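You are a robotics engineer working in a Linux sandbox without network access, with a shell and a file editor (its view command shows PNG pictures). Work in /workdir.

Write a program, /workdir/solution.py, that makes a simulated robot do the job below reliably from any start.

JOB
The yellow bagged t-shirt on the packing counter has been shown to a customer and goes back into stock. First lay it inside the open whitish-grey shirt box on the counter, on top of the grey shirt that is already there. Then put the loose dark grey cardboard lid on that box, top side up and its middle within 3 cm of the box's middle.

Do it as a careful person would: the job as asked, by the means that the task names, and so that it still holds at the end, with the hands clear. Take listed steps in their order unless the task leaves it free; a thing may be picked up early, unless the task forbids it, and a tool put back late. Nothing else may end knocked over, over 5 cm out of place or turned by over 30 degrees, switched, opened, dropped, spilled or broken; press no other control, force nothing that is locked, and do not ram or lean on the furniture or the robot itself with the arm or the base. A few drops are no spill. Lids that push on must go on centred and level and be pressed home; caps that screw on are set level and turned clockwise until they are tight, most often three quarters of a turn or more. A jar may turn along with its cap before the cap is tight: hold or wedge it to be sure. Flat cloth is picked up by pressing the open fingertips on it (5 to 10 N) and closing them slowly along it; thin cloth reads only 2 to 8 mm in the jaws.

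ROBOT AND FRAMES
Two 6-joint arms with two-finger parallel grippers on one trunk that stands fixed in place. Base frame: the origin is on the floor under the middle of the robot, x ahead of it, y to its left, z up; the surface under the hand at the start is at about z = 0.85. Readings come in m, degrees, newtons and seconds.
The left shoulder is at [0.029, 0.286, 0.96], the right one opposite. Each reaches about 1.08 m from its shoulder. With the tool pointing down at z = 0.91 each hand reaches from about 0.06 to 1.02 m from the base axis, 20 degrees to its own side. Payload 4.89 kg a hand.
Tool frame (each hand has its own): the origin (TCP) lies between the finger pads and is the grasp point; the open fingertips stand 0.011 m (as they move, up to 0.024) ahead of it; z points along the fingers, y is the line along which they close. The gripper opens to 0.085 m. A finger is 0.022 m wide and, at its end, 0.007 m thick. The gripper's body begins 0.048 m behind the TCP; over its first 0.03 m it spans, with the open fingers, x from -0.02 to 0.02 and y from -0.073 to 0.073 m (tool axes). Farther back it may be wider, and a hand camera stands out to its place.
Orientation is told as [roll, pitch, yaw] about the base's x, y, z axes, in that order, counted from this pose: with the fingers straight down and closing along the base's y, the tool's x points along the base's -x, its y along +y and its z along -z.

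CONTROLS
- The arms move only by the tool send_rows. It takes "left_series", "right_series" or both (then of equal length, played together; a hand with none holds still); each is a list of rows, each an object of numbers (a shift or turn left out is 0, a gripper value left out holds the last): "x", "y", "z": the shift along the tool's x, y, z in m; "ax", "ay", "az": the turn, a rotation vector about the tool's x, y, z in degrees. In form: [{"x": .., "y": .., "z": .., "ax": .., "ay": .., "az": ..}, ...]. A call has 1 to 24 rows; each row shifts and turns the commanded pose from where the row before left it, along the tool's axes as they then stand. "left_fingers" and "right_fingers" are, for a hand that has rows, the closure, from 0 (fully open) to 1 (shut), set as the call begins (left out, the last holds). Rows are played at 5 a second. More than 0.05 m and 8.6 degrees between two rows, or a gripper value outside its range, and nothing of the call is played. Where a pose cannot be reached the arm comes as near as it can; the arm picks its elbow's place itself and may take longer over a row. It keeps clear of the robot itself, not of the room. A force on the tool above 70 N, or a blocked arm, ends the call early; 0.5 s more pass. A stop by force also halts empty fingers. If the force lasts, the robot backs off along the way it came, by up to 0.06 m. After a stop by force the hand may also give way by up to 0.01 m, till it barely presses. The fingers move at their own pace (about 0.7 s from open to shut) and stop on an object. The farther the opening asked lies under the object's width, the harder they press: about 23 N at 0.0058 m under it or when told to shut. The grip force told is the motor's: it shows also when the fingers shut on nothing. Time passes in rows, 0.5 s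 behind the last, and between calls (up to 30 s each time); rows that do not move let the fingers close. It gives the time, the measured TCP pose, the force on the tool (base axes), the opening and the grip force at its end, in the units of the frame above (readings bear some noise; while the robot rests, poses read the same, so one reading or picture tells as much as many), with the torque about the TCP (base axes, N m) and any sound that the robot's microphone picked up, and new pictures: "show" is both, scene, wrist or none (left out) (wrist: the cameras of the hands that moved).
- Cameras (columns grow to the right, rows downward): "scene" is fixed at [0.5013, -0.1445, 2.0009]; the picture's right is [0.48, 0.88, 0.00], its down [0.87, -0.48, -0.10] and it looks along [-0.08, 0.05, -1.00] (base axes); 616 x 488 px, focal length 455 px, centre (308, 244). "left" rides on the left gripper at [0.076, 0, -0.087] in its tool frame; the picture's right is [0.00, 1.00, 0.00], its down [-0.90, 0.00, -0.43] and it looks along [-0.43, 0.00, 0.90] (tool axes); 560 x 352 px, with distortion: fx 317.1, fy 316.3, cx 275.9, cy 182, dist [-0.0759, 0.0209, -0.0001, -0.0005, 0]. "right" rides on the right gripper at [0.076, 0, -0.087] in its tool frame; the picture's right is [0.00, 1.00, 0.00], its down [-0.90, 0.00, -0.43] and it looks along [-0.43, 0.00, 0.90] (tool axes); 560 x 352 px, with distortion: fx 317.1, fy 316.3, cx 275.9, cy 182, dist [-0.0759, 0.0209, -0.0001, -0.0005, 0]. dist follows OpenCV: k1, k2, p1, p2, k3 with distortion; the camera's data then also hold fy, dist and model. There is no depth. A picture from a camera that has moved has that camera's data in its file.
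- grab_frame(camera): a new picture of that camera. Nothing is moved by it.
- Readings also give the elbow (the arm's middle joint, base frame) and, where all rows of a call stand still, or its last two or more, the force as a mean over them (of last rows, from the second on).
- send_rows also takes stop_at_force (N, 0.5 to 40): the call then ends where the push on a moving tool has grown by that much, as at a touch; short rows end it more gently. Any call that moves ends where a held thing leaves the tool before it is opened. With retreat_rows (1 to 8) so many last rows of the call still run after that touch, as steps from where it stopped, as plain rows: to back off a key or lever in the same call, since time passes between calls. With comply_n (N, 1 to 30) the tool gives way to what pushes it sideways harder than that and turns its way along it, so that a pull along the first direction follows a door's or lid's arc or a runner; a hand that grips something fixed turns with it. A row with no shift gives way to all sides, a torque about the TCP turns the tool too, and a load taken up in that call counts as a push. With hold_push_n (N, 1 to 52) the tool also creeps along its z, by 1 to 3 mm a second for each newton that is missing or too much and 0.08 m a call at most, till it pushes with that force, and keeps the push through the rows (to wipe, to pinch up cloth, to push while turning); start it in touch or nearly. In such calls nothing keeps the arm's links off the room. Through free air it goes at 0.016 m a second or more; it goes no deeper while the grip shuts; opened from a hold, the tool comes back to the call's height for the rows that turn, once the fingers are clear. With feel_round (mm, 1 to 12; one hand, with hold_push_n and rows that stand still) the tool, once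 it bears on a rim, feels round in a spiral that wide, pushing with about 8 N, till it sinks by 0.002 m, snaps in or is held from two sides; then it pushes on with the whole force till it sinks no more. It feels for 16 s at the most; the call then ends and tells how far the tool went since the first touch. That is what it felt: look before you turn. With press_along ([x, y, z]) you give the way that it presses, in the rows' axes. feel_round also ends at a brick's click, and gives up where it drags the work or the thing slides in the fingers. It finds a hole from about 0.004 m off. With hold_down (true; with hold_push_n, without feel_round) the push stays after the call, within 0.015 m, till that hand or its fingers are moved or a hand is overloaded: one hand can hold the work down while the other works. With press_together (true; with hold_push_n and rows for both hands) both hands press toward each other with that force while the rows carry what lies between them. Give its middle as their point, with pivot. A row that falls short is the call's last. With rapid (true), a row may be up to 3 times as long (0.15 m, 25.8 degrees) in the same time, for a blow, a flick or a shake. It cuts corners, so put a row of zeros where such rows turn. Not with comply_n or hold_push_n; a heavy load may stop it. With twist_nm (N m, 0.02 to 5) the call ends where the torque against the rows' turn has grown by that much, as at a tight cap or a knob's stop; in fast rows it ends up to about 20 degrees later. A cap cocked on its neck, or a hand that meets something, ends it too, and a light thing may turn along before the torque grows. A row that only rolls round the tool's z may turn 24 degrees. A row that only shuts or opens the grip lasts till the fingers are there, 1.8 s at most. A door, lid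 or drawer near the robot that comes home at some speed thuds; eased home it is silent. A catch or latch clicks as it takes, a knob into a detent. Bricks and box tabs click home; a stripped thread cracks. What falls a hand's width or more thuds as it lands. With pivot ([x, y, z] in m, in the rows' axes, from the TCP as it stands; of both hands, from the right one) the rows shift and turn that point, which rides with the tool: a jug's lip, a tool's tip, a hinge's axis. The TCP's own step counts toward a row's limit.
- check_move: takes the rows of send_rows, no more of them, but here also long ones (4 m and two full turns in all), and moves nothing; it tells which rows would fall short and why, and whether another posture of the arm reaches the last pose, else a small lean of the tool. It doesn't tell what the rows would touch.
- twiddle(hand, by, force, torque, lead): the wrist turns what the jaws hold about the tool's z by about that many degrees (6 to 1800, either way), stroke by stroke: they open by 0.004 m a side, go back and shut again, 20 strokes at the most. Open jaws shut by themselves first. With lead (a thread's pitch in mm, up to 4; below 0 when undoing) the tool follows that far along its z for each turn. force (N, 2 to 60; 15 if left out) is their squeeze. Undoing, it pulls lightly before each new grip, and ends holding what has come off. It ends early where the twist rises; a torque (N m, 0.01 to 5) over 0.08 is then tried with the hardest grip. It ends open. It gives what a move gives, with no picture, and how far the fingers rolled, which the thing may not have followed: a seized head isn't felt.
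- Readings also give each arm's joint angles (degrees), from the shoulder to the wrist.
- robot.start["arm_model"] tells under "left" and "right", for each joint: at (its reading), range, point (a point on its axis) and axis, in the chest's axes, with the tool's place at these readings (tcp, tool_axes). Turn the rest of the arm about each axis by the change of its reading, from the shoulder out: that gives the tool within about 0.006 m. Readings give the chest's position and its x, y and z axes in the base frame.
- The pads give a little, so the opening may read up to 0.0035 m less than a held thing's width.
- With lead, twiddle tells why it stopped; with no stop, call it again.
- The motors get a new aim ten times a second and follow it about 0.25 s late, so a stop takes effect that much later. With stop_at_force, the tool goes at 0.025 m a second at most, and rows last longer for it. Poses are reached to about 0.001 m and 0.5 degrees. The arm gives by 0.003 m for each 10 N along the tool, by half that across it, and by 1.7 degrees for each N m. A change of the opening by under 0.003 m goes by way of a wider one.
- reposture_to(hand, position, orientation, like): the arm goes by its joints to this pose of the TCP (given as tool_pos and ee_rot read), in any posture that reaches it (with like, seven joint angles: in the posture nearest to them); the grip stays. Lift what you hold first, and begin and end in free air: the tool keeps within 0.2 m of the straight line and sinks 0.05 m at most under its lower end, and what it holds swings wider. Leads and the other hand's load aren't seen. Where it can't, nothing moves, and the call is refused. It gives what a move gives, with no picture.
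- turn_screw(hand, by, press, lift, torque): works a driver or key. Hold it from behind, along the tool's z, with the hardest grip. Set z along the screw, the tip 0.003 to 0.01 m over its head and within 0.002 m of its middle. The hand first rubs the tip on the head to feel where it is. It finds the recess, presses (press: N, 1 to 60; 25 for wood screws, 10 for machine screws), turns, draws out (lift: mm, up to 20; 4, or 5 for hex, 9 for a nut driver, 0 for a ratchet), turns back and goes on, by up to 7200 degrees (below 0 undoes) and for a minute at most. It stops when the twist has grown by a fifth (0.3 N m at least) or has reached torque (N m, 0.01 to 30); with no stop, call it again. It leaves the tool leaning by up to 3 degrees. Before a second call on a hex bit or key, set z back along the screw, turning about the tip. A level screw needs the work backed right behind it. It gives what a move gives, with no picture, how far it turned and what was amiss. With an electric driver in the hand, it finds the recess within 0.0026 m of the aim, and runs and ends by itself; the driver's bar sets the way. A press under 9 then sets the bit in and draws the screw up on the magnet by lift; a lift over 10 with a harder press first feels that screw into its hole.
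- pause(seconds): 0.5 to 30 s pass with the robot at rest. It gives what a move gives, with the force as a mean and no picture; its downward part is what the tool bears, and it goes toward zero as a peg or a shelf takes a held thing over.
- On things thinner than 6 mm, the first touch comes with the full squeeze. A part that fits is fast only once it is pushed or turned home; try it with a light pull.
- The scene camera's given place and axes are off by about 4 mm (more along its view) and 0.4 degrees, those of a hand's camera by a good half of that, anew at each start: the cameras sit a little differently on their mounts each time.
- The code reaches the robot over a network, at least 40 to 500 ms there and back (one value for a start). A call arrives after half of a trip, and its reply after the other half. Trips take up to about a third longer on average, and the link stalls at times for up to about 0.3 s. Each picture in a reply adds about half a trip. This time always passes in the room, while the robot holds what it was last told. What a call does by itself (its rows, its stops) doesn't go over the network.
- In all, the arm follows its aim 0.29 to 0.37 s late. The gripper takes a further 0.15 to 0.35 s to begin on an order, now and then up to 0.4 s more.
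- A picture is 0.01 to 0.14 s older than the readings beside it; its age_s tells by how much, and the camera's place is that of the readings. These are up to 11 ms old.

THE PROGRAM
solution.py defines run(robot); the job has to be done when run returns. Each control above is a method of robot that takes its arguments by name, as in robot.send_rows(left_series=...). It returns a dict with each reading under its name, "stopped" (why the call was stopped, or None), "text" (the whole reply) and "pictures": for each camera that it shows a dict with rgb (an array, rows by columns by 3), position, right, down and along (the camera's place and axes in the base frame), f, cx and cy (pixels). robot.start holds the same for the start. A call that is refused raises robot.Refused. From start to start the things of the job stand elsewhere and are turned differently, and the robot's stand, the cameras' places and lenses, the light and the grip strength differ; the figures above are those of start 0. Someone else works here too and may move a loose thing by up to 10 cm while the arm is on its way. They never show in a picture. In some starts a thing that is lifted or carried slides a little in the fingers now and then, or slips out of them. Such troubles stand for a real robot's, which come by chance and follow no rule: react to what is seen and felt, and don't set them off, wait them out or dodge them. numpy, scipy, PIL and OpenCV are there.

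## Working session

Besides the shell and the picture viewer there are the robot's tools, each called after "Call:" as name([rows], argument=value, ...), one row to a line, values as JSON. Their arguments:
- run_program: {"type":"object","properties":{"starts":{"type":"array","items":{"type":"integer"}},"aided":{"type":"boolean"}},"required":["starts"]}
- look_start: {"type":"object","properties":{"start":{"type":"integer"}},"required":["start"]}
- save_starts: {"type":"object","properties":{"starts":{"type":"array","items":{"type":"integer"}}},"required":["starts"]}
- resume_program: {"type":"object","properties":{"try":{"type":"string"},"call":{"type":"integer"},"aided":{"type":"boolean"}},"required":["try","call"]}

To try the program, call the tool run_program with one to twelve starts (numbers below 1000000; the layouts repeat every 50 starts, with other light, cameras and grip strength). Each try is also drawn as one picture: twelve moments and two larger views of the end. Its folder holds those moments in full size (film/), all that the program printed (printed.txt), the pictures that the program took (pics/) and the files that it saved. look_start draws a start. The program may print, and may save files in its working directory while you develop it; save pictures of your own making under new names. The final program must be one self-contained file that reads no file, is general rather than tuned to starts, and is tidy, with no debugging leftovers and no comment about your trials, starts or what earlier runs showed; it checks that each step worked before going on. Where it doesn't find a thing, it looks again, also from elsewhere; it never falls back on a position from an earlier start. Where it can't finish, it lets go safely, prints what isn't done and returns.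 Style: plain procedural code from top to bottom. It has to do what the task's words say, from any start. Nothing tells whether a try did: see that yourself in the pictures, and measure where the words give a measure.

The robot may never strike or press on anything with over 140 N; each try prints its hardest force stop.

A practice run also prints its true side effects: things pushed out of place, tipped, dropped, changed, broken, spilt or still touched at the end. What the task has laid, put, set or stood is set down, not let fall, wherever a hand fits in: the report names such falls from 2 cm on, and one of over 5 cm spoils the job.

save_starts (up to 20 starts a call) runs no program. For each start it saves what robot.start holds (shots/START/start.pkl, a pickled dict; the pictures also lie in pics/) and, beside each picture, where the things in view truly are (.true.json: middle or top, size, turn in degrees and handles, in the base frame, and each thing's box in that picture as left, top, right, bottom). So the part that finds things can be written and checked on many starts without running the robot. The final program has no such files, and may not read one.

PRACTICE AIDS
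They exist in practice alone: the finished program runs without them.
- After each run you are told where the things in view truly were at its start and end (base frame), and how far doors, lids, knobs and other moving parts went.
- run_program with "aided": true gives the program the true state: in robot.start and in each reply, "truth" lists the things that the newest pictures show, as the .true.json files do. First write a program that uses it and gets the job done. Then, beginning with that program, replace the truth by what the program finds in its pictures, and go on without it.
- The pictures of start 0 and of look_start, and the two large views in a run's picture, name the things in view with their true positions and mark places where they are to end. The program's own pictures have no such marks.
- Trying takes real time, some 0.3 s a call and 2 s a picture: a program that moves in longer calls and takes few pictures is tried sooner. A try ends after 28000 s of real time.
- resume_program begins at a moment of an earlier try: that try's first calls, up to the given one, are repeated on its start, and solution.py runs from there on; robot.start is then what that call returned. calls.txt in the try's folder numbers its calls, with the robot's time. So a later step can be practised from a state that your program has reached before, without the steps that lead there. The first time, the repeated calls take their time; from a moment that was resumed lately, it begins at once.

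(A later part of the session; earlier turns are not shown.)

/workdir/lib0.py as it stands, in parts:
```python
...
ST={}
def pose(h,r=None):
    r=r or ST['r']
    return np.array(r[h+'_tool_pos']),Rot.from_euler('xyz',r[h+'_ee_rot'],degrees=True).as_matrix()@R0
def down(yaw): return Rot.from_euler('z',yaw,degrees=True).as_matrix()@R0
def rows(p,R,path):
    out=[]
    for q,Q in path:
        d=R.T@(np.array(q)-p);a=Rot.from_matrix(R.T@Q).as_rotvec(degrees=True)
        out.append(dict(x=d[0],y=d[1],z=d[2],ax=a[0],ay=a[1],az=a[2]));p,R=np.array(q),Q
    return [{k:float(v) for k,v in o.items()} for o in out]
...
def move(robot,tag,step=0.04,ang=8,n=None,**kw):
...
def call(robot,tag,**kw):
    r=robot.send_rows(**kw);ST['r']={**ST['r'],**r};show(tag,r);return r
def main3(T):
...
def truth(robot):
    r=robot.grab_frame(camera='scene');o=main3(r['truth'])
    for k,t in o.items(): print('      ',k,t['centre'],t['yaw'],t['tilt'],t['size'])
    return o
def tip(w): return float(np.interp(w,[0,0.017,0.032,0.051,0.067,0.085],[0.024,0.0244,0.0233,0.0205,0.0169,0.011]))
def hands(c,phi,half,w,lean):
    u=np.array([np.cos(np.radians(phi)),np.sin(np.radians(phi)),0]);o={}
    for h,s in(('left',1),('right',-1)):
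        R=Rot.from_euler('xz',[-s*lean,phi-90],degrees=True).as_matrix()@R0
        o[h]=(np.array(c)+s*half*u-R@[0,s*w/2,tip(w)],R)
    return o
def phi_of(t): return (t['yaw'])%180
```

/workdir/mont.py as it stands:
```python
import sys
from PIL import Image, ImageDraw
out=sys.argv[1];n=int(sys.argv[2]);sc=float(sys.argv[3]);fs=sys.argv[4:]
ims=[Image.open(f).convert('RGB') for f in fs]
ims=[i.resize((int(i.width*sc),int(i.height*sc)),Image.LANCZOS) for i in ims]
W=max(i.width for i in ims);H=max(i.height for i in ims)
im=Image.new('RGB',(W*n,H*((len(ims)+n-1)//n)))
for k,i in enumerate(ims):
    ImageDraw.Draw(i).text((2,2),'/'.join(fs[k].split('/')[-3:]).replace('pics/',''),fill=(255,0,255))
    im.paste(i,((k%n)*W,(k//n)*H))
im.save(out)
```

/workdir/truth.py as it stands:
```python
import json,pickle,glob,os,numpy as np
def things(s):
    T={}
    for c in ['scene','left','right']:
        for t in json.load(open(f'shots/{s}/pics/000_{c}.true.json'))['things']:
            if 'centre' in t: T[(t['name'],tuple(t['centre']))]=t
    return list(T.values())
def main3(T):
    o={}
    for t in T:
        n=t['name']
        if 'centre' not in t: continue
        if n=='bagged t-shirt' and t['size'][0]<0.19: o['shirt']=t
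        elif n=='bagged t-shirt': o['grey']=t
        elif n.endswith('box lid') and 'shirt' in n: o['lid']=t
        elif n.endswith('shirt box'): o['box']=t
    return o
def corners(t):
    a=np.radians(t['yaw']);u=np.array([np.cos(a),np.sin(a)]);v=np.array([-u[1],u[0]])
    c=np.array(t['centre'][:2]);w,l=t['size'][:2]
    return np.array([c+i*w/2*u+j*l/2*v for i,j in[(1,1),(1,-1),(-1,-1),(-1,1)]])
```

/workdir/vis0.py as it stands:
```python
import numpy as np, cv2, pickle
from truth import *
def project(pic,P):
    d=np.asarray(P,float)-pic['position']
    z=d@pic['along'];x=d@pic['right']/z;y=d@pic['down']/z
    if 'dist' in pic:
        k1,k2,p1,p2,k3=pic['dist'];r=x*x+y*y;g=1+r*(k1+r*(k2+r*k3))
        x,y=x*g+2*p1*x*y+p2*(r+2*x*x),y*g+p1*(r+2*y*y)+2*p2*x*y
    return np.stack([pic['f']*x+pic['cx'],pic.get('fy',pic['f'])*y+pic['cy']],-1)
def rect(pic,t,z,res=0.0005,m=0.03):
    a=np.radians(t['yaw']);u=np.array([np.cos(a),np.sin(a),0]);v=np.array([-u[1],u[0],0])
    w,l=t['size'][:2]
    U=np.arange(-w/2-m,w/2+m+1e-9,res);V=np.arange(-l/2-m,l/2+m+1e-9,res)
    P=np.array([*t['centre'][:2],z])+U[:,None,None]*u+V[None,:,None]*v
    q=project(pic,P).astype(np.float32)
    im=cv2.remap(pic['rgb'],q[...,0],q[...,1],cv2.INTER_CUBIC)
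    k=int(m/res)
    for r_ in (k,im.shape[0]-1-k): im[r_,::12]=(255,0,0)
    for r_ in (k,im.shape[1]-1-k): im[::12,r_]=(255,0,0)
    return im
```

View /workdir/pics/a.png

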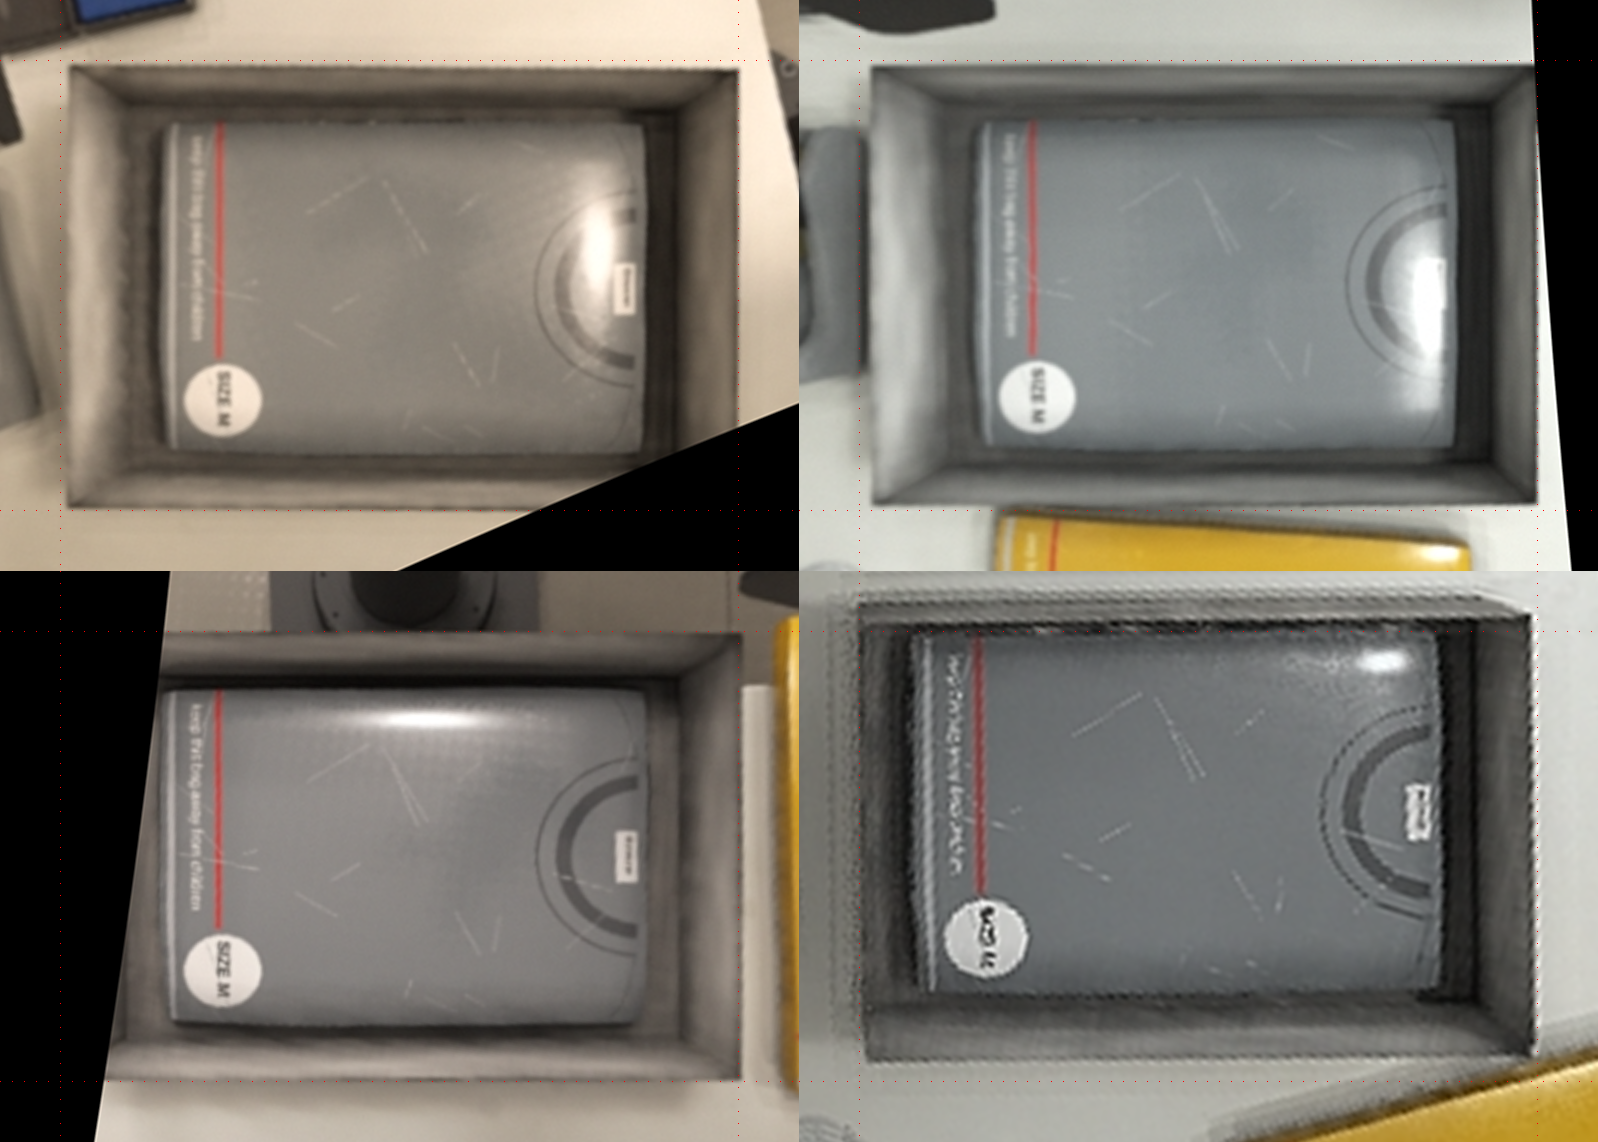

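```bash
cd /workdir; python3 - <<'E'
from vis0 import *
ims=[]
for s,tag,cam,n in[(1,'d','right','lid'),(5,'g','right','lid'),(0,'a','left','shirt'),(3,'a','left','shirt')]:
    d=pickle.load(open(f'runs/006_start{s}/data.pkl','rb'))
    e=[x for x in d['D'] if x['tag']==tag and x['cam']==cam][0]
    im=rect(e['pic'],d['o'][n],d['o'][n]['foot_top_z'][1] if n=='lid' else 0.866,res=0.0006,m=0.025)
    ims.append(im)
W=ims[0].shape[1]
ims=[np.pad(i,((0,0),(0,W-i.shape[1]),(0,0))) for i in ims]
im=np.vstack([np.hstack(ims[:2]),np.hstack(ims[2:])])
cv2.imwrite('pics/a.png',im[...,::-1])
E
python3 mont.py pics/b.png 2 1 runs/006_start*/pics/001_scene.png
```

```text
(no output)
```

View /workdir/pics/a.png

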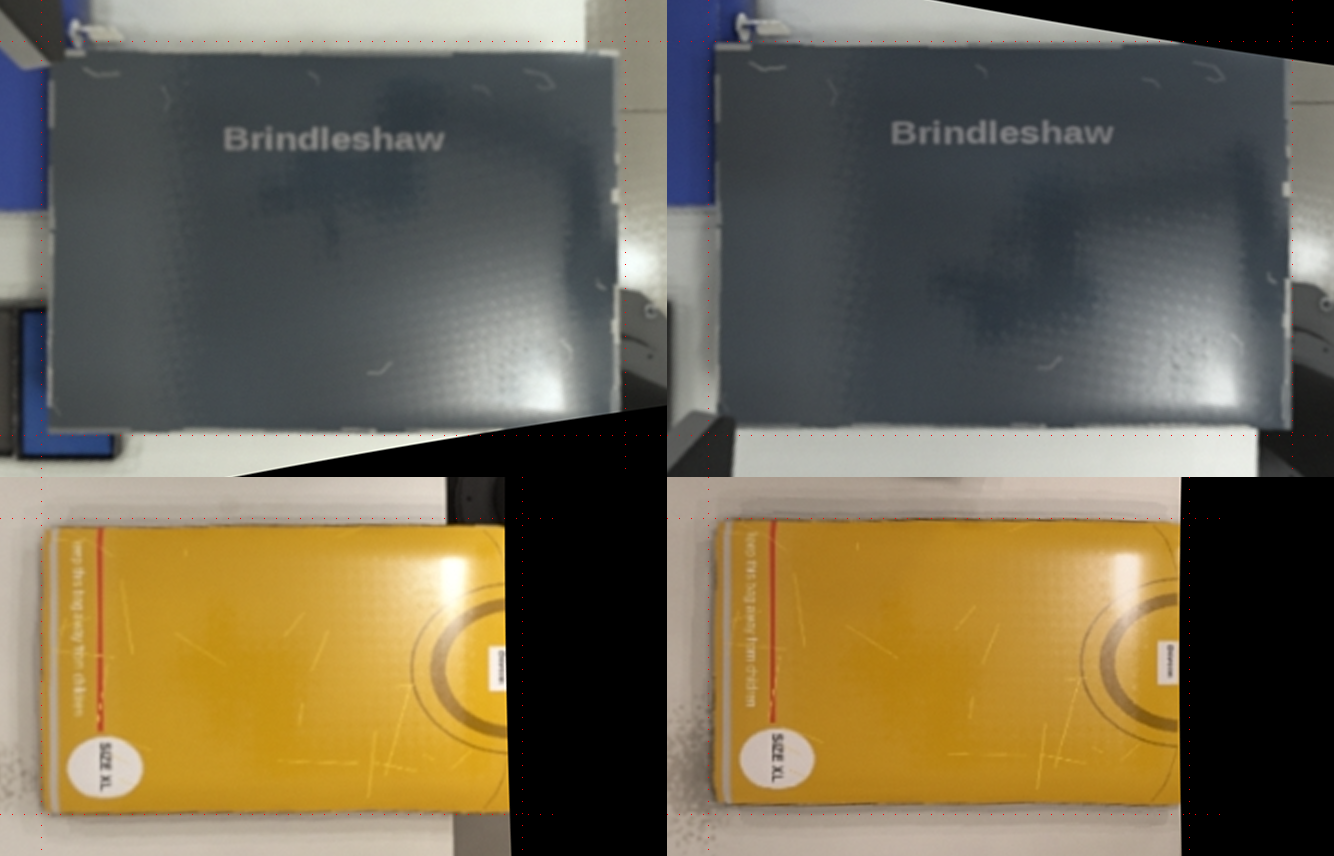

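View /workdir/pics/b.png

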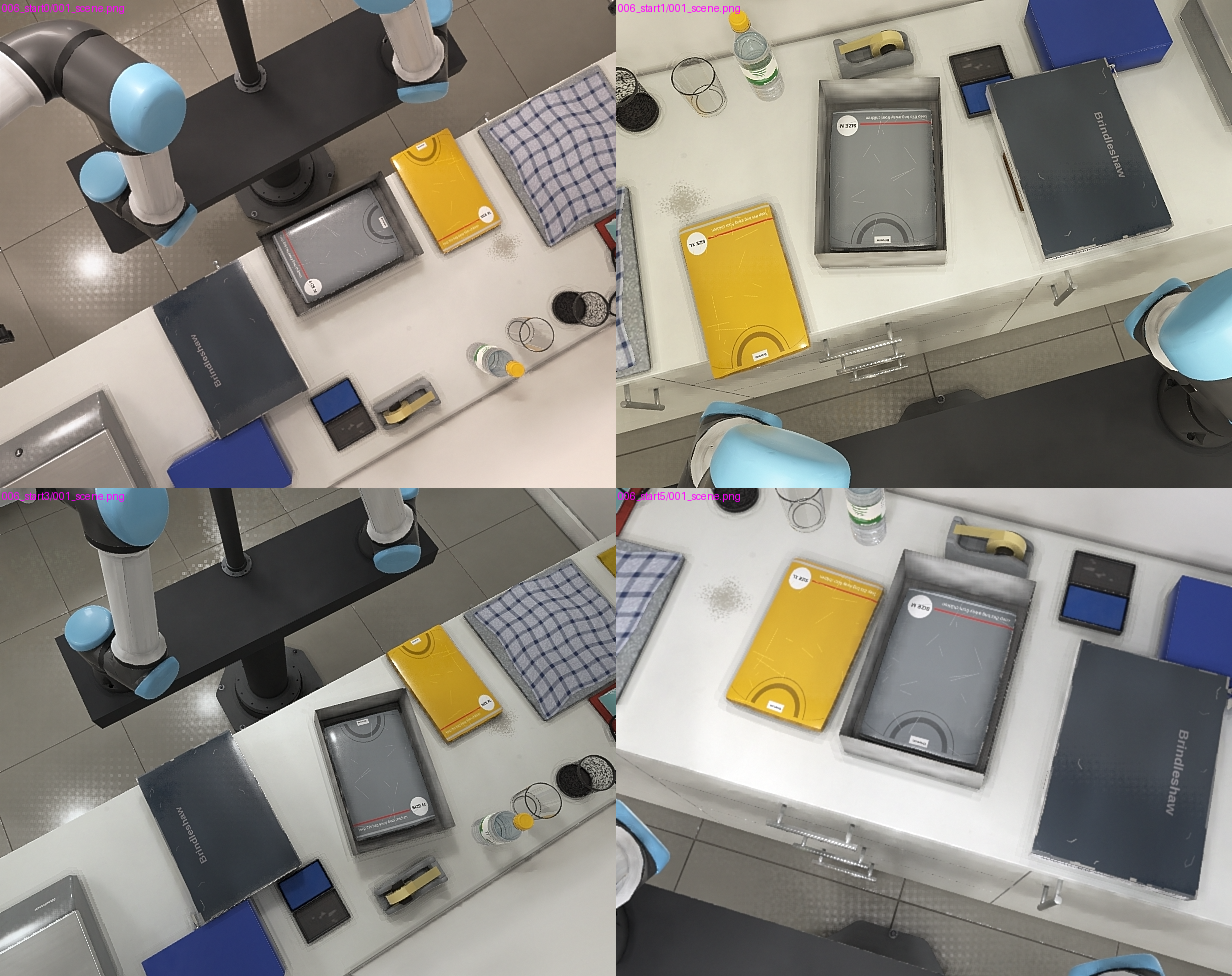

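```bash
cd /workdir; cat lib0.py > solution.py; cat >> solution.py <<'E'
def halfnow(w,phi):
    u=np.array([np.cos(np.radians(phi)),np.sin(np.radians(phi)),0]);P=[]
    for h,s in(('left',1),('right',-1)):
        p,R=pose(h);W=ST['r'][h+'_gripper_width'];P.append(p+R@[0,s*W/2,tip(w)])
    F=[np.array(ST['r'][h+'_ft_force'])@u for h in('left','right')]
    return round((P[0]-P[1])@u/2,4),round((P[0][2]+P[1][2])/2,4),np.round(F,1),ST['r']['left_gripper_width'],ST['r']['right_gripper_width']
def run(robot):
    ST['r']=robot.start
    o=main3(robot.start['truth'])
    c=o['box']['centre'];ph=phi_of(o['box'])
    for W,LE in((0.06,11),):
        move(robot,'above',**hands([c[0],c[1],1.0],ph,0.088,W,LE),left_fingers=1-W/0.085,right_fingers=1-W/0.085)
        move(robot,'above',**hands([c[0],c[1],0.95],ph,0.086,W,LE))
        for D in (0.010,0.02,0.03,0.036,0.042):
            o=truth(robot);c=o['box']['centre'];ph=phi_of(o['box'])
            move(robot,'in',**hands([c[0],c[1],0.935-D],ph,0.084,W,LE),step=0.004,stop_at_force=8)
            print('D',D,halfnow(W,ph))
            for half in np.arange(0.086,0.101,0.002):
                move(robot,'o',**hands([c[0],c[1],0.935-D],ph,half,W,LE),n=3)
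                v=halfnow(W,ph);print('  ',round(half,4),v)
                if abs(v[2]).min()>4: break
            move(robot,'in',**hands([c[0],c[1],0.935-D],ph,0.084,W,LE))
        move(robot,'above',**hands([c[0],c[1],1.0],ph,0.088,W,LE))
    for name,z,h0 in(('box',0.925,0.1125),('lid',0.915,0.118)):
        o=truth(robot);c=o[name]['centre'];ph=phi_of(o[name])
        move(robot,'above',**hands([c[0],c[1],1.0],ph,h0+0.01,W,LE))
        move(robot,'above',**hands([c[0],c[1],0.96],ph,h0+0.01,W,LE))
        o=truth(robot);c=o[name]['centre'];ph=phi_of(o[name])
        move(robot,'above',**hands([c[0],c[1],0.96],ph,h0+0.01,W,LE))
        move(robot,'in',**hands([c[0],c[1],z],ph,h0+0.01,W,LE),step=0.004,stop_at_force=8)
        print(name)
        for half in np.arange(h0+0.002,h0-0.011,-0.002):
            move(robot,'o',**hands([c[0],c[1],z],ph,half,W,LE),n=3)
            v=halfnow(W,ph);print('  ',round(half,4),v)
            if abs(v[2]).min()>9: break
        if name=='box':
            move(robot,'o',**hands([c[0],c[1],z],ph,h0+0.008,W,LE),n=3)
            move(robot,'above',**hands([c[0],c[1],1.0],ph,h0+0.01,W,LE))
    move(robot,'lift',**hands([c[0],c[1],1.0],ph,half,W,LE),step=0.01,show='wrist')
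    print(halfnow(W,ph));r=robot.pause(seconds=2);print(r['left_mean force'],r['right_mean force'])
    truth(robot)
E
sed -i 's/^    print(tag.*/    if r["stopped"]: print(tag,r["stopped"])\n    return/' solution.py
```

```text
(no output)
```

Call:
run_program(starts=[29], aided=true)

```text
start 29: the program ran to its end; ended at 77 s after 64 calls; force stops 0; side effects: box white lid is still touched; picture: runs/007_start29/film.png
truly, at the start (base frame, m): bagged t-shirt middle [0.585, 0.319, 0.863], turned -92.0 degrees; dark-lidded Brindleshaw shirt box top [0.512, -0.048, 0.853], turned -92.0 degrees; dark-lidded Brindleshaw shirt box lid middle [0.53, -0.37, 0.908], turned 90.0 degrees; dark-lidded Brindleshaw shirt box middle [0.512, -0.048, 0.892], turned -92.0 degrees; black-marked Brivenn t-shirt carton middle [0.53, -0.37, 0.886], turned 90.0 degrees; cash box key middle [0.706, -0.509, 0.886], turned to 0.0 degrees (shut 0.0, open 90.0); cash box lid middle [0.791, -0.51, 0.913], turned to -0.0 degrees (shut 0.0, open 105.0); ink pad middle [0.81, -0.227, 0.858], turned -90.0 degrees; bagged t-shirt middle [0.512, -0.048, 0.867], turned -92.0 degrees; cash box middle [0.79, -0.51, 0.88], turned 90.0 degrees; lid middle [0.85, 0.15, 1.06], turned -90.0 degrees
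truly, at the end (base frame, m): bagged t-shirt middle [0.585, 0.319, 0.863], turned -92.0 degrees; dark-lidded Brindleshaw shirt box lid middle [0.531, -0.371, 0.993], turned 90.0 degrees; dark-lidded Brindleshaw shirt box middle [0.511, -0.049, 0.892], turned -93.0 degrees; black-marked Brivenn t-shirt carton middle [0.53, -0.37, 0.886], turned 90.0 degrees; cash box key middle [0.706, -0.509, 0.886], turned to 0.0 degrees (shut 0.0, open 90.0); bagged t-shirt middle [0.511, -0.049, 0.867], turned -93.0 degrees; cash box lid middle [0.791, -0.51, 0.913], turned to -0.0 degrees (shut 0.0, open 105.0); cash box middle [0.79, -0.51, 0.88], turned 90.0 degrees; ink pad middle [0.81, -0.227, 0.858], turned -90.0 degrees; shop scale middle [0.65, -0.85, 1.06], turned -90.0 degrees; tape dispenser middle [0.86, -0.07, 0.886], turned -90.0 degrees
truly, parts that move: cash box key turns from 0 (shut) to 90 (open) degrees: 0 at the start, 0 to 0 on the way, 0 at the end; cash box lid turns from 0 (shut) to 105 (open) degrees: -0 at the start, -0 to -0 on the way, -0 at the end; top packing counter drawer slides from 0 (shut) to 488 (open) mm: 0 at the start, 0 to 0 on the way, 0 at the end
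0.085]
       grey [0.512, -0.049, 0.867] -93.0 0 [0.201, 0.288, 0.026]
in stopped in row 2 (right hand): the force on the tool changed by as much as was asked; the commanded pose now lies on the row's line, as far along as the tool got
D 0.042 (np.float64(0.0855), np.float64(0.8991), array([-2.5,  3.6]), 0.06, 0.06)
   0.086 (np.float64(0.0859), np.float64(0.8983), array([-8.3,  4.5]), 0.0596, 0.0603)
       shirt [0.585, 0.319, 0.863] -92.0 0 [0.177, 0.288, 0.026]
       lid [0.53, -0.37, 0.908] 90.0 0 [0.236, 0.35, 0.034]
       box [0.511, -0.049, 0.892] -93.0 0 [0.225, 0.339, 0.085]
       grey [0.511, -0.049, 0.867] -93.0 0 [0.201, 0.288, 0.026]
       shirt [0.585, 0.319, 0.863] -92.0 0 [0.177, 0.288, 0.026]
       lid [0.53, -0.37, 0.908] 90.0 0 [0.236, 0.35, 0.034]
       box [0.511, -0.049, 0.892] -93.0 0 [0.225, 0.339, 0.085]
       grey [0.511, -0.049, 0.867] -93.0 0 [0.201, 0.288, 0.026]
box
   0.1145 (np.float64(0.1151), np.float64(0.925), array([ 0.3, -0.1]), 0.0603, 0.0605)
   0.1125 (np.float64(0.1124), np.float64(0.9255), array([0.6, 1. ]), 0.0603, 0.0605)
   0.1105 (np.float64(0.112), np.float64(0.9247), array([ 3.9, -2.7]), 0.0609, 0.061)
   0.1085 (np.float64(0.1109), np.float64(0.925), array([ 9.3, -9.8]), 0.0615, 0.0614)
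       shirt [0.585, 0.319, 0.863] -92.0 0 [0.177, 0.288, 0.026]
       lid [0.53, -0.37, 0.908] 90.0 0 [0.236, 0.35, 0.034]
       box [0.511, -0.049, 0.892] -93.0 0 [0.225, 0.339, 0.085]
       grey [0.511, -0.049, 0.867] -93.0 0 [0.201, 0.288, 0.026]
       shirt [0.585, 0.319, 0.863] -92.0 0 [0.177, 0.288, 0.026]
       lid [0.53, -0.37, 0.908] 90.0 0 [0.236, 0.35, 0.034]
       box [0.511, -0.049, 0.892] -93.0 0 [0.225, 0.339, 0.085]
       grey [0.511, -0.049, 0.867] -93.0 0 [0.201, 0.288, 0.026]
lid
   0.12 (np.float64(0.1206), np.float64(0.9156), array([1.2, 0.3]), 0.0605, 0.0603)
   0.118 (np.float64(0.1184), np.float64(0.9145), array([0.6, 0.2]), 0.0605, 0.0603)
   0.116 (np.float64(0.1175), np.float64(0.9148), array([ 3.8, -3.4]), 0.0608, 0.0608)
   0.114 (np.float64(0.1171), np.float64(0.9157), array([ 11.9, -10.5]), 0.0619, 0.062)
(np.float64(0.1171), np.float64(0.9992), array([ 13.2, -13.1]), 0.0624, 0.0623)
[-0.13, 12.78, -0.14] [0.13, -12.95, -0.49]
       shirt [0.585, 0.319, 0.863] -92.0 0 [0.177, 0.288, 0.026]
       lid [0.531, -0.371, 0.993] 90.0 1 [0.236, 0.35, 0.034]
       box [0.511, -0.049, 0.892] -93.0 0 [0.225, 0.339, 0.085]
       grey [0.511, -0.049, 0.867] -93.0 0 [0.201, 0.288, 0.026]
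```

```bash
cd /workdir; d=$(ls -d runs/*|tail -1); cat $d/printed.txt | sed 's/np.float64//g' | grep -v -e '  grey' -e '  shirt' | cut -c1-150 | head -48
```

```text
       lid [0.53, -0.37, 0.908] 90.0 0 [0.236, 0.35, 0.034]
       box [0.512, -0.048, 0.892] -92.0 0 [0.225, 0.339, 0.085]
D 0.01 ((0.0841), (0.9249), array([0.8, 0.6]), 0.0607, 0.0605)
   0.086 ((0.0861), (0.9257), array([-0.3,  0.1]), 0.0607, 0.0605)
   0.088 ((0.0887), (0.9246), array([-0. ,  0.4]), 0.0607, 0.0605)
   0.09 ((0.0907), (0.9258), array([-0.4,  0.1]), 0.0607, 0.0605)
   0.092 ((0.0917), (0.9242), array([-0.2,  0.3]), 0.0607, 0.0605)
   0.094 ((0.0939), (0.9253), array([-1.6, -0.5]), 0.0602, 0.0605)
   0.096 ((0.095), (0.9252), array([-2.7,  4.4]), 0.0602, 0.06)
   0.098 ((0.0982), (0.9247), array([-3.,  4.]), 0.0606, 0.0604)
   0.1 ((0.1008), (0.9253), array([-4.6,  2.4]), 0.0607, 0.0608)
       lid [0.53, -0.37, 0.908] 90.0 0 [0.236, 0.35, 0.034]
       box [0.512, -0.047, 0.892] -93.0 0 [0.225, 0.339, 0.085]
D 0.02 ((0.0845), (0.9148), array([ 0.4, -0. ]), 0.0605, 0.0604)
   0.086 ((0.0871), (0.9152), array([ 0.1, -0.7]), 0.0605, 0.0604)
   0.088 ((0.0878), (0.915), array([ 0.1, -0.5]), 0.0605, 0.0604)
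   0.09 ((0.0899), (0.9147), array([ 0.2, -0.5]), 0.0605, 0.0604)
   0.092 ((0.0917), (0.9151), array([-1.1, -0.4]), 0.0598, 0.0604)
   0.094 ((0.0927), (0.9155), array([-5.2,  5.6]), 0.0599, 0.0598)
       lid [0.53, -0.37, 0.908] 90.0 0 [0.236, 0.35, 0.034]
       box [0.512, -0.048, 0.892] -92.0 0 [0.225, 0.339, 0.085]
D 0.03 ((0.0847), (0.9053), array([-1.1,  0.4]), 0.0604, 0.0603)
   0.086 ((0.0859), (0.905), array([0.2, 0.6]), 0.0604, 0.0603)
   0.088 ((0.0885), (0.9053), array([-0.4,  0.9]), 0.0604, 0.0603)
   0.09 ((0.0895), (0.9054), array([-2.5,  1.6]), 0.0601, 0.0599)
   0.092 ((0.0894), (0.9056), array([-9.8, 10.5]), 0.0585, 0.0589)
       lid [0.53, -0.37, 0.908] 90.0 0 [0.236, 0.35, 0.034]
       box [0.512, -0.049, 0.892] -93.0 0 [0.225, 0.339, 0.085]
D 0.036 ((0.0843), (0.8997), array([-0.1, -0.4]), 0.0602, 0.0603)
   0.086 ((0.0865), (0.8996), array([-2.2, -0.1]), 0.06, 0.0603)
   0.088 ((0.0871), (0.8996), array([-3.2,  4.8]), 0.06, 0.0604)
   0.09 ((0.0878), (0.9002), array([-6.6, 11.3]), 0.0594, 0.0586)
       lid [0.53, -0.37, 0.908] 90.0 0 [0.236, 0.35, 0.034]
       box [0.512, -0.049, 0.892] -93.0 0 [0.225, 0.339, 0.085]
in stopped in row 2 (right hand): the force on the tool changed by as much as was asked; the commanded pose now lies on the row's line, as far along a
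D 0.042 ((0.0855), (0.8991), array([-2.5,  3.6]), 0.06, 0.06)
   0.086 ((0.0859), (0.8983), array([-8.3,  4.5]), 0.0596, 0.0603)
       lid [0.53, -0.37, 0.908] 90.0 0 [0.236, 0.35, 0.034]
       box [0.511, -0.049, 0.892] -93.0 0 [0.225, 0.339, 0.085]
       lid [0.53, -0.37, 0.908] 90.0 0 [0.236, 0.35, 0.034]
       box [0.511, -0.049, 0.892] -93.0 0 [0.225, 0.339, 0.085]
box
   0.1145 ((0.1151), (0.925), array([ 0.3, -0.1]), 0.0603, 0.0605)
   0.1125 ((0.1124), (0.9255), array([0.6, 1. ]), 0.0603, 0.0605)
   0.1105 ((0.112), (0.9247), array([ 3.9, -2.7]), 0.0609, 0.061)
   0.1085 ((0.1109), (0.925), array([ 9.3, -9.8]), 0.0615, 0.0614)
       lid [0.53, -0.37, 0.908] 90.0 0 [0.236, 0.35, 0.034]
       box [0.511, -0.049, 0.892] -93.0 0 [0.225, 0.339, 0.085]
```

```bash
cd /workdir; cat lib0.py > solution.py; cat >> solution.py <<'E'
def run(robot):
    ST['r']=robot.start
    o=main3(robot.start['truth'])
    c=np.array(o['shirt']['centre'])
    r=move(robot,'above',left=([c[0],c[1],0.92],down(0)))
    c=np.array(truth(robot)['shirt']['centre'])
    r=move(robot,'above',left=([c[0],c[1],0.895],down(0)))
    r=move(robot,'touch',left=([c[0],c[1],0.87],down(0)),step=0.004,stop_at_force=4)
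    def P(tag,r): print(tag,r['stopped'],r['left_tool_pos'],r['left_ee_rot'],r['left_ft_force'],r['left_ft_torque'],r['left_gripper_width'])
    for F in (5,9,14):
        r=call(robot,'press',left_series=[{}]*5,hold_push_n=F);P('press',r)
        for sg in (1,-1):
            r=call(robot,'turn',left_series=[{'az':2*sg}]*10,hold_push_n=F);P(f'turn {F}',r)
            truth(robot)
    for k,sg in (('y',-1),('y',1),('x',1),('x',-1)):
        r=call(robot,'drag',left_series=[{k:0.005*sg}]*8,hold_push_n=9);P(f'drag {k}',r)
        truth(robot)
    for i in range(3):
        r=call(robot,'zero',left_series=[{}]*3);P('zero',r)
    r=call(robot,'zero',left_series=[{'z':-0.05}]*2);P('up',r)
    for i in range(8):
        r=call(robot,'zero',left_series=[{'z':0.002}]*2);P('dn',r)
    for i in range(4):
        r=call(robot,'zero',left_series=[{'x':0.0005}]);P('x',r)
    for i in range(3):
        r=call(robot,'zero',left_series=[{}]*2);P('zero',r)
    for path in ([hands([0.5,0.1,1.0],90,0.088,0.06,11),hands([0.5,0.1,1.0],90,0.075,0.06,11),hands([0.5,0.1,1.0],90,0.06,0.06,11)],
                 [hands([0.5,0.1,1.0],90,0.088,0.06,11)]+[hands([0.5,0.1,1.0],a,0.088,0.06,11) for a in range(80,-50,-10)],
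                 [hands([0.5,0.1,1.0],90,0.088,0.06,11),hands([0.75,0.4,1.0],90,0.088,0.06,11)]):
        r=robot.check_move(**{h+'_series':rows(*pose(h),[p[h] for p in path]) for h in('left','right')})
        print({k:v for k,v in r.items() if k!='pictures'})
E
sed -i 's/^    print(tag.*/    return/; s/    for k,t in o.items(): print/    for k,t in [("shirt",o["shirt"])]: print/' solution.py
```

```text
(no output)
```

Call:
run_program(starts=[28], aided=true)

```text
start 28: the program ran to its end; ended at 74 s after 49 calls; force stops 0; side effects: bagged tee is still touched; picture: runs/008_start28/film.png
truly, at the start (base frame, m): bagged t-shirt middle [0.674, 0.366, 0.863], turned -91.0 degrees; dark-lidded Brindleshaw shirt box top [0.568, -0.051, 0.853], turned 89.0 degrees; dark-lidded Brindleshaw shirt box lid middle [0.63, -0.32, 0.908], turned 90.0 degrees; dark-lidded Brindleshaw shirt box middle [0.568, -0.051, 0.892], turned 89.0 degrees; black-marked Brivenn t-shirt carton middle [0.63, -0.32, 0.886], turned 90.0 degrees; bagged t-shirt middle [0.568, -0.051, 0.867], turned 89.0 degrees; lid middle [0.95, 0.2, 1.06], turned -90.0 degrees
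truly, at the end (base frame, m): bagged t-shirt middle [0.67, 0.367, 0.863], turned -92.0 degrees; dark-lidded Brindleshaw shirt box top [0.568, -0.051, 0.853], turned 89.0 degrees; dark-lidded Brindleshaw shirt box lid middle [0.63, -0.32, 0.908], turned 90.0 degrees; dark-lidded Brindleshaw shirt box middle [0.568, -0.051, 0.892], turned 89.0 degrees; tumbler middle [0.95, 0.32, 0.896], turned -90.0 degrees; pen pot middle [0.96, 0.46, 0.899], turned -90.0 degrees; top packing counter drawer middle [0.663, 0.15, 0.662], slid to 0.0 (shut 0.0, open 0.488); tabletop ironing board middle [0.63, 0.68, 0.856], turned 90.0 degrees; handkerchief middle [0.629, 0.682, 0.863]; black-marked Brivenn t-shirt carton middle [0.63, -0.32, 0.886], turned 90.0 degrees; water bottle middle [0.95, 0.2, 0.956], turned -90.0 degrees; iron cord middle [0.974, 0.574, 0.901]; lid middle [0.95, 0.2, 1.06], turned -90.0 degrees; bagged t-shirt middle [0.568, -0.051, 0.867], turned 89.0 degrees
truly, parts that move: top packing counter drawer slides from 0 (shut) to 488 (open) mm: 0 at the start, 0 to 0 on the way, 0 at the end
t': 'right hand would fall short: row 2 (row 2: joint 3 at its end (1 is at the shoulder); short by 0.118 m and 0.0 degrees; no clear posture reaches the last pose from here)', 'right hand would fall short': 'row 2 (row 2: joint 3 at its end (1 is at the shoulder); short by 0.118 m and 0.0 degrees; no clear posture reaches the last pose from here)', 'truth': [{'name': 'bagged t-shirt', 'centre': [0.67, 0.367, 0.863], 'size': [0.177, 0.288, 0.026], 'yaw': -92.0, 'tilt': 0, 'foot_top_z': [0.85, 0.876]}, {'name': 'dark-lidded Brindleshaw shirt box', 'top': [0.568, -0.051, 0.853], 'size': [0.213, 0.327], 'yaw': 89.0}, {'name': 'dark-lidded Brindleshaw shirt box lid', 'centre':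 [0.63, -0.32, 0.908], 'size': [0.236, 0.35, 0.034], 'yaw': 90.0, 'tilt': 0, 'foot_top_z': [0.891, 0.925]}, {'name': 'dark-lidded Brindleshaw shirt box', 'centre': [0.568, -0.051, 0.892], 'size': [0.225, 0.339, 0.085], 'yaw': 89.0, 'tilt': 0, 'foot_top_z': [0.85, 0.935]}, {'name': 'tumbler', 'centre': [0.95, 0.32, 0.896], 'size': [0.08, 0.078, 0.092], 'yaw': -90.0, 'tilt': 0, 'foot_top_z': [0.85, 0.942]}, {'name': 'pen pot', 'centre': [0.96, 0.46, 0.899], 'size': [0.08, 0.08, 0.098], 'yaw': -90.0, 'tilt': 0, 'foot_top_z': [0.85, 0.948]}, {'name': 'top packing counter drawer', 'centre': [0.663, 0.15, 0.662], 'handles': [[0.42, 0.15, 0.702]], 'moves': 'slides', 'axis': [-1.0, 0.0, 0.0], 'now': 0.0, 'shut_open': [0.0, 0.488]}, {'name': 'tabletop ironing board', 'centre': [0.63, 0.68, 0.856], 'size': [0.37, 0.35, 0.012], 'yaw': 90.0, 'tilt': 0, 'foot_top_z': [0.85, 0.862]}, {'name': 'handkerchief', 'centre': [0.629, 0.682, 0.863], 'corners': [[0.469, 0.515, 0.863], [0.804, 0.498, 0.865], [0.808, 0.834, 0.862], [0.473, 0.852, 0.864]], 'top_z': 0.865}, {'name': 'black-marked Brivenn t-shirt carton', 'centre': [0.63, -0.32, 0.886], 'size': [0.228, 0.12, 0.072], 'yaw': 90.0, 'tilt': 0, 'foot_top_z': [0.85, 0.922]}, {'name': 'water bottle', 'centre': [0.95, 0.2, 0.956], 'size': [0.064, 0.064, 0.213], 'yaw': -90.0, 'tilt': 0, 'foot_top_z': [0.85, 1.063]}, {'name': 'iron cord', 'centre': [0.974, 0.574, 0.901], 'corners': [[0.88, 0.634, 0.898], [1.022, 0.531, 0.906], [1.024, 0.54, 1.02], [0.88, 0.642, 0.918]], 'top_z': 1.02}, {'name': 'lid', 'centre': [0.95, 0.2, 1.06], 'size': [0.032, 0.032, 0.013], 'yaw': -90.0, 'tilt': 0, 'foot_top_z': [1.053, 1.066]}, {'name': 'bagged t-shirt', 'centre': [0.568, -0.051, 0.867], 'size': [0.201, 0.288, 0.026], 'yaw': 89.0, 'tilt': 0, 'foot_top_z':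 [0.854, 0.88]}]}
```

```bash
cd /workdir; d=$(ls -d runs/*|tail -1); cat $d/printed.txt | sed 's/\[0.177.*//' | cut -c1-150 | head -32
```

```text
       shirt [0.674, 0.366, 0.863] -91.0 0 
press None [0.6745, 0.3649, 0.8866] [0.0, 0.0, 0.0] [-0.7, -0.3, 4.4] [-0.03, 0.05, -0.05] 0.0852
turn 5 None [0.674, 0.3649, 0.8865] [0.0, 0.0, -19.7] [-1.2, 0.7, 5.5] [-0.01, 0.01, 0.15] 0.0852
       shirt [0.674, 0.366, 0.863] -91.0 0 
turn 5 None [0.6742, 0.3648, 0.8866] [0.0, 0.0, -0.1] [0.3, -0.1, 4.9] [-0.04, -0.01, -0.08] 0.0852
       shirt [0.674, 0.366, 0.863] -91.0 0 
press None [0.6742, 0.3648, 0.8865] [0.0, 0.0, -0.1] [-0.7, -0.3, 8.2] [0.0, 0.05, -0.1] 0.0855
turn 9 None [0.675, 0.3644, 0.8861] [0.0, 0.0, -19.6] [0.3, 0.8, 10.7] [-0.11, 0.09, 0.21] 0.0865
       shirt [0.672, 0.368, 0.863] -93.0 0 
turn 9 None [0.6752, 0.3654, 0.885] [0.1, 0.0, -0.5] [1.1, -0.2, 8.4] [-0.04, 0.03, -0.18] 0.0876
       shirt [0.671, 0.368, 0.863] -93.0 0 
press None [0.6749, 0.3654, 0.8847] [0.1, -0.1, -0.3] [-1.3, 0.0, 11.7] [0.0, 0.07, -0.12] 0.088
turn 14 None [0.6748, 0.3647, 0.8838] [0.0, -0.1, -19.3] [2.4, -0.6, 12.2] [-0.06, 0.13, 0.27] 0.088
       shirt [0.671, 0.368, 0.863] -93.0 0 
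turn 14 None [0.675, 0.3656, 0.883] [0.1, -0.1, -0.6] [-0.3, 1.0, 14.6] [-0.01, 0.03, -0.29] 0.088
       shirt [0.671, 0.368, 0.863] -93.0 0 
drag y None [0.6746, 0.3258, 0.883] [0.2, 0.0, -0.1] [-0.3, 2.9, 9.9] [0.04, 0.0, 0.03] 0.088
       shirt [0.67, 0.328, 0.863] -92.0 0 
drag y None [0.6743, 0.3644, 0.8832] [-0.1, -0.1, -0.1] [-0.3, -2.2, 8.6] [-0.08, 0.0, -0.04] 0.088
       shirt [0.67, 0.366, 0.863] -92.0 0 
drag x None [0.6353, 0.365, 0.883] [0.0, -0.1, -0.1] [1.5, -0.2, 8.6] [0.0, 0.05, 0.0] 0.088
       shirt [0.631, 0.367, 0.863] -92.0 0 
drag x None [0.6739, 0.365, 0.8831] [0.0, 0.0, -0.1] [-2.3, 0.8, 8.9] [-0.06, 0.03, -0.03] 0.088
       shirt [0.669, 0.367, 0.863] -92.0 0 
zero None [0.674, 0.365, 0.8831] [0.0, 0.0, -0.1] [-2.5, -0.4, 8.8] [-0.03, 0.06, -0.01] 0.088
zero None [0.674, 0.365, 0.8831] [0.0, 0.0, -0.1] [-2.6, -0.2, 8.5] [-0.03, 0.05, -0.02] 0.088
zero None [0.674, 0.365, 0.8831] [0.0, 0.0, -0.1] [-2.6, -0.8, 9.0] [0.01, 0.04, 0.01] 0.088
up stopped in row 2 (left hand): the held thing left the tool; the commanded pose is now the measured one [0.6742, 0.3662, 0.9029] [0.0, 0.1, -0.1] [0
dn None [0.6733, 0.3652, 0.9002] [0.0, 0.0, -0.1] [-0.6, -0.1, -0.4] [0.01, -0.02, -0.02] 0.0851
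dn None [0.6735, 0.3653, 0.8962] [0.0, 0.0, -0.1] [-0.5, 0.1, 0.3] [0.01, -0.05, 0.0] 0.0851
dn None [0.6737, 0.3655, 0.8924] [0.0, 0.0, -0.1] [1.1, -0.1, 0.2] [0.0, 0.01, -0.03] 0.0851
dn None [0.6734, 0.3655, 0.8884] [0.0, 0.0, -0.1] [-1.0, 0.2, -0.5] [0.03, 0.0, -0.01] 0.0851
```

```bash
cd /workdir; d=$(ls -d runs/*|tail -1); cat $d/printed.txt | sed "s/'truth'.*//" | tail -n +33| cut -c1-900
```

```text
dn None [0.6736, 0.3654, 0.8868] [0.0, -0.1, -0.1] [-1.0, 0.4, 5.0] [-0.06, 0.06, 0.06] 0.0851
dn None [0.6735, 0.3654, 0.8867] [0.0, -0.1, -0.1] [-2.8, -0.3, 14.2] [-0.02, 0.08, -0.02] 0.0854
dn None [0.6736, 0.3653, 0.8866] [0.0, -0.2, -0.1] [-5.2, 0.1, 24.2] [-0.07, 0.16, -0.05] 0.0854
dn None [0.6736, 0.3653, 0.8865] [0.1, -0.2, -0.1] [-6.8, 0.4, 33.1] [-0.03, 0.19, 0.0] 0.0854
x None [0.6736, 0.3653, 0.8865] [0.0, -0.3, -0.1] [-4.1, 0.1, 33.0] [-0.09, 0.2, 0.02] 0.0854
x None [0.6736, 0.3654, 0.8865] [0.0, -0.3, -0.1] [-4.1, 0.7, 32.4] [-0.04, 0.23, -0.01] 0.0854
x None [0.6736, 0.3655, 0.8865] [0.0, -0.4, -0.1] [-0.6, -1.0, 32.8] [-0.08, 0.25, 0.03] 0.0854
x None [0.6736, 0.3656, 0.8865] [0.0, -0.4, -0.1] [-0.7, -0.7, 33.0] [-0.12, 0.22, 0.03] 0.0854
zero None [0.6736, 0.3656, 0.8865] [0.0, -0.4, -0.1] [0.5, -1.1, 32.1] [-0.1, 0.25, -0.02] 0.0854
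zero None [0.6736, 0.3656, 0.8865] [0.0, -0.4, -0.1] [-0.7, -0.5, 32.0] [-0.05, 0.23, -0.01] 0.0854
zero None [0.6736, 0.3656, 0.8865] [0.0, -0.4, -0.1] [-0.4, -0.8, 31.6] [-0.08, 0.22, -0.02] 0.0854
{'stopped': None, 'text': 'every row is in reach', 'every row is in reach': '', 
{'stopped': None, 'text': 'left hand would fall short: row 14 (row 14: the arm would meet the other arm; short by 0.008 m and 8.0 degrees; another posture of the arm reaches the last pose)\nright hand would fall short: row 14 (row 14: the arm would meet the other arm; short by 0.008 m and 8.0 degrees; no clear posture reaches the last pose from here; it does with the tool turned by [10.0, 11.0, 0.0] degrees about the base axes)', 'left hand would fall short': 'row 14 (row 14: the arm would meet the other arm; short by 0.008 m and 8.0 degrees; another posture of the arm reaches the last pose)', 'right hand would fall short': 'row 14 (row 14: the arm would meet the other arm; short by 0.008 m and 8.0 degrees; no clear posture reaches the last pose from here; it does with the tool turned by [10.0, 11.0, 0.0] degrees about the base axes)', 
{'stopped': None, 'text': 'right hand would fall short: row 2 (row 2: joint 3 at its end (1 is at the shoulder); short by 0.118 m and 0.0 degrees; no clear posture reaches the last pose from here)', 'right hand would fall short': 'row 2 (row 2: joint 3 at its end (1 is at the shoulder); short by 0.118 m and 0.0 degrees; no clear posture reaches the last pose from here)', 
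```

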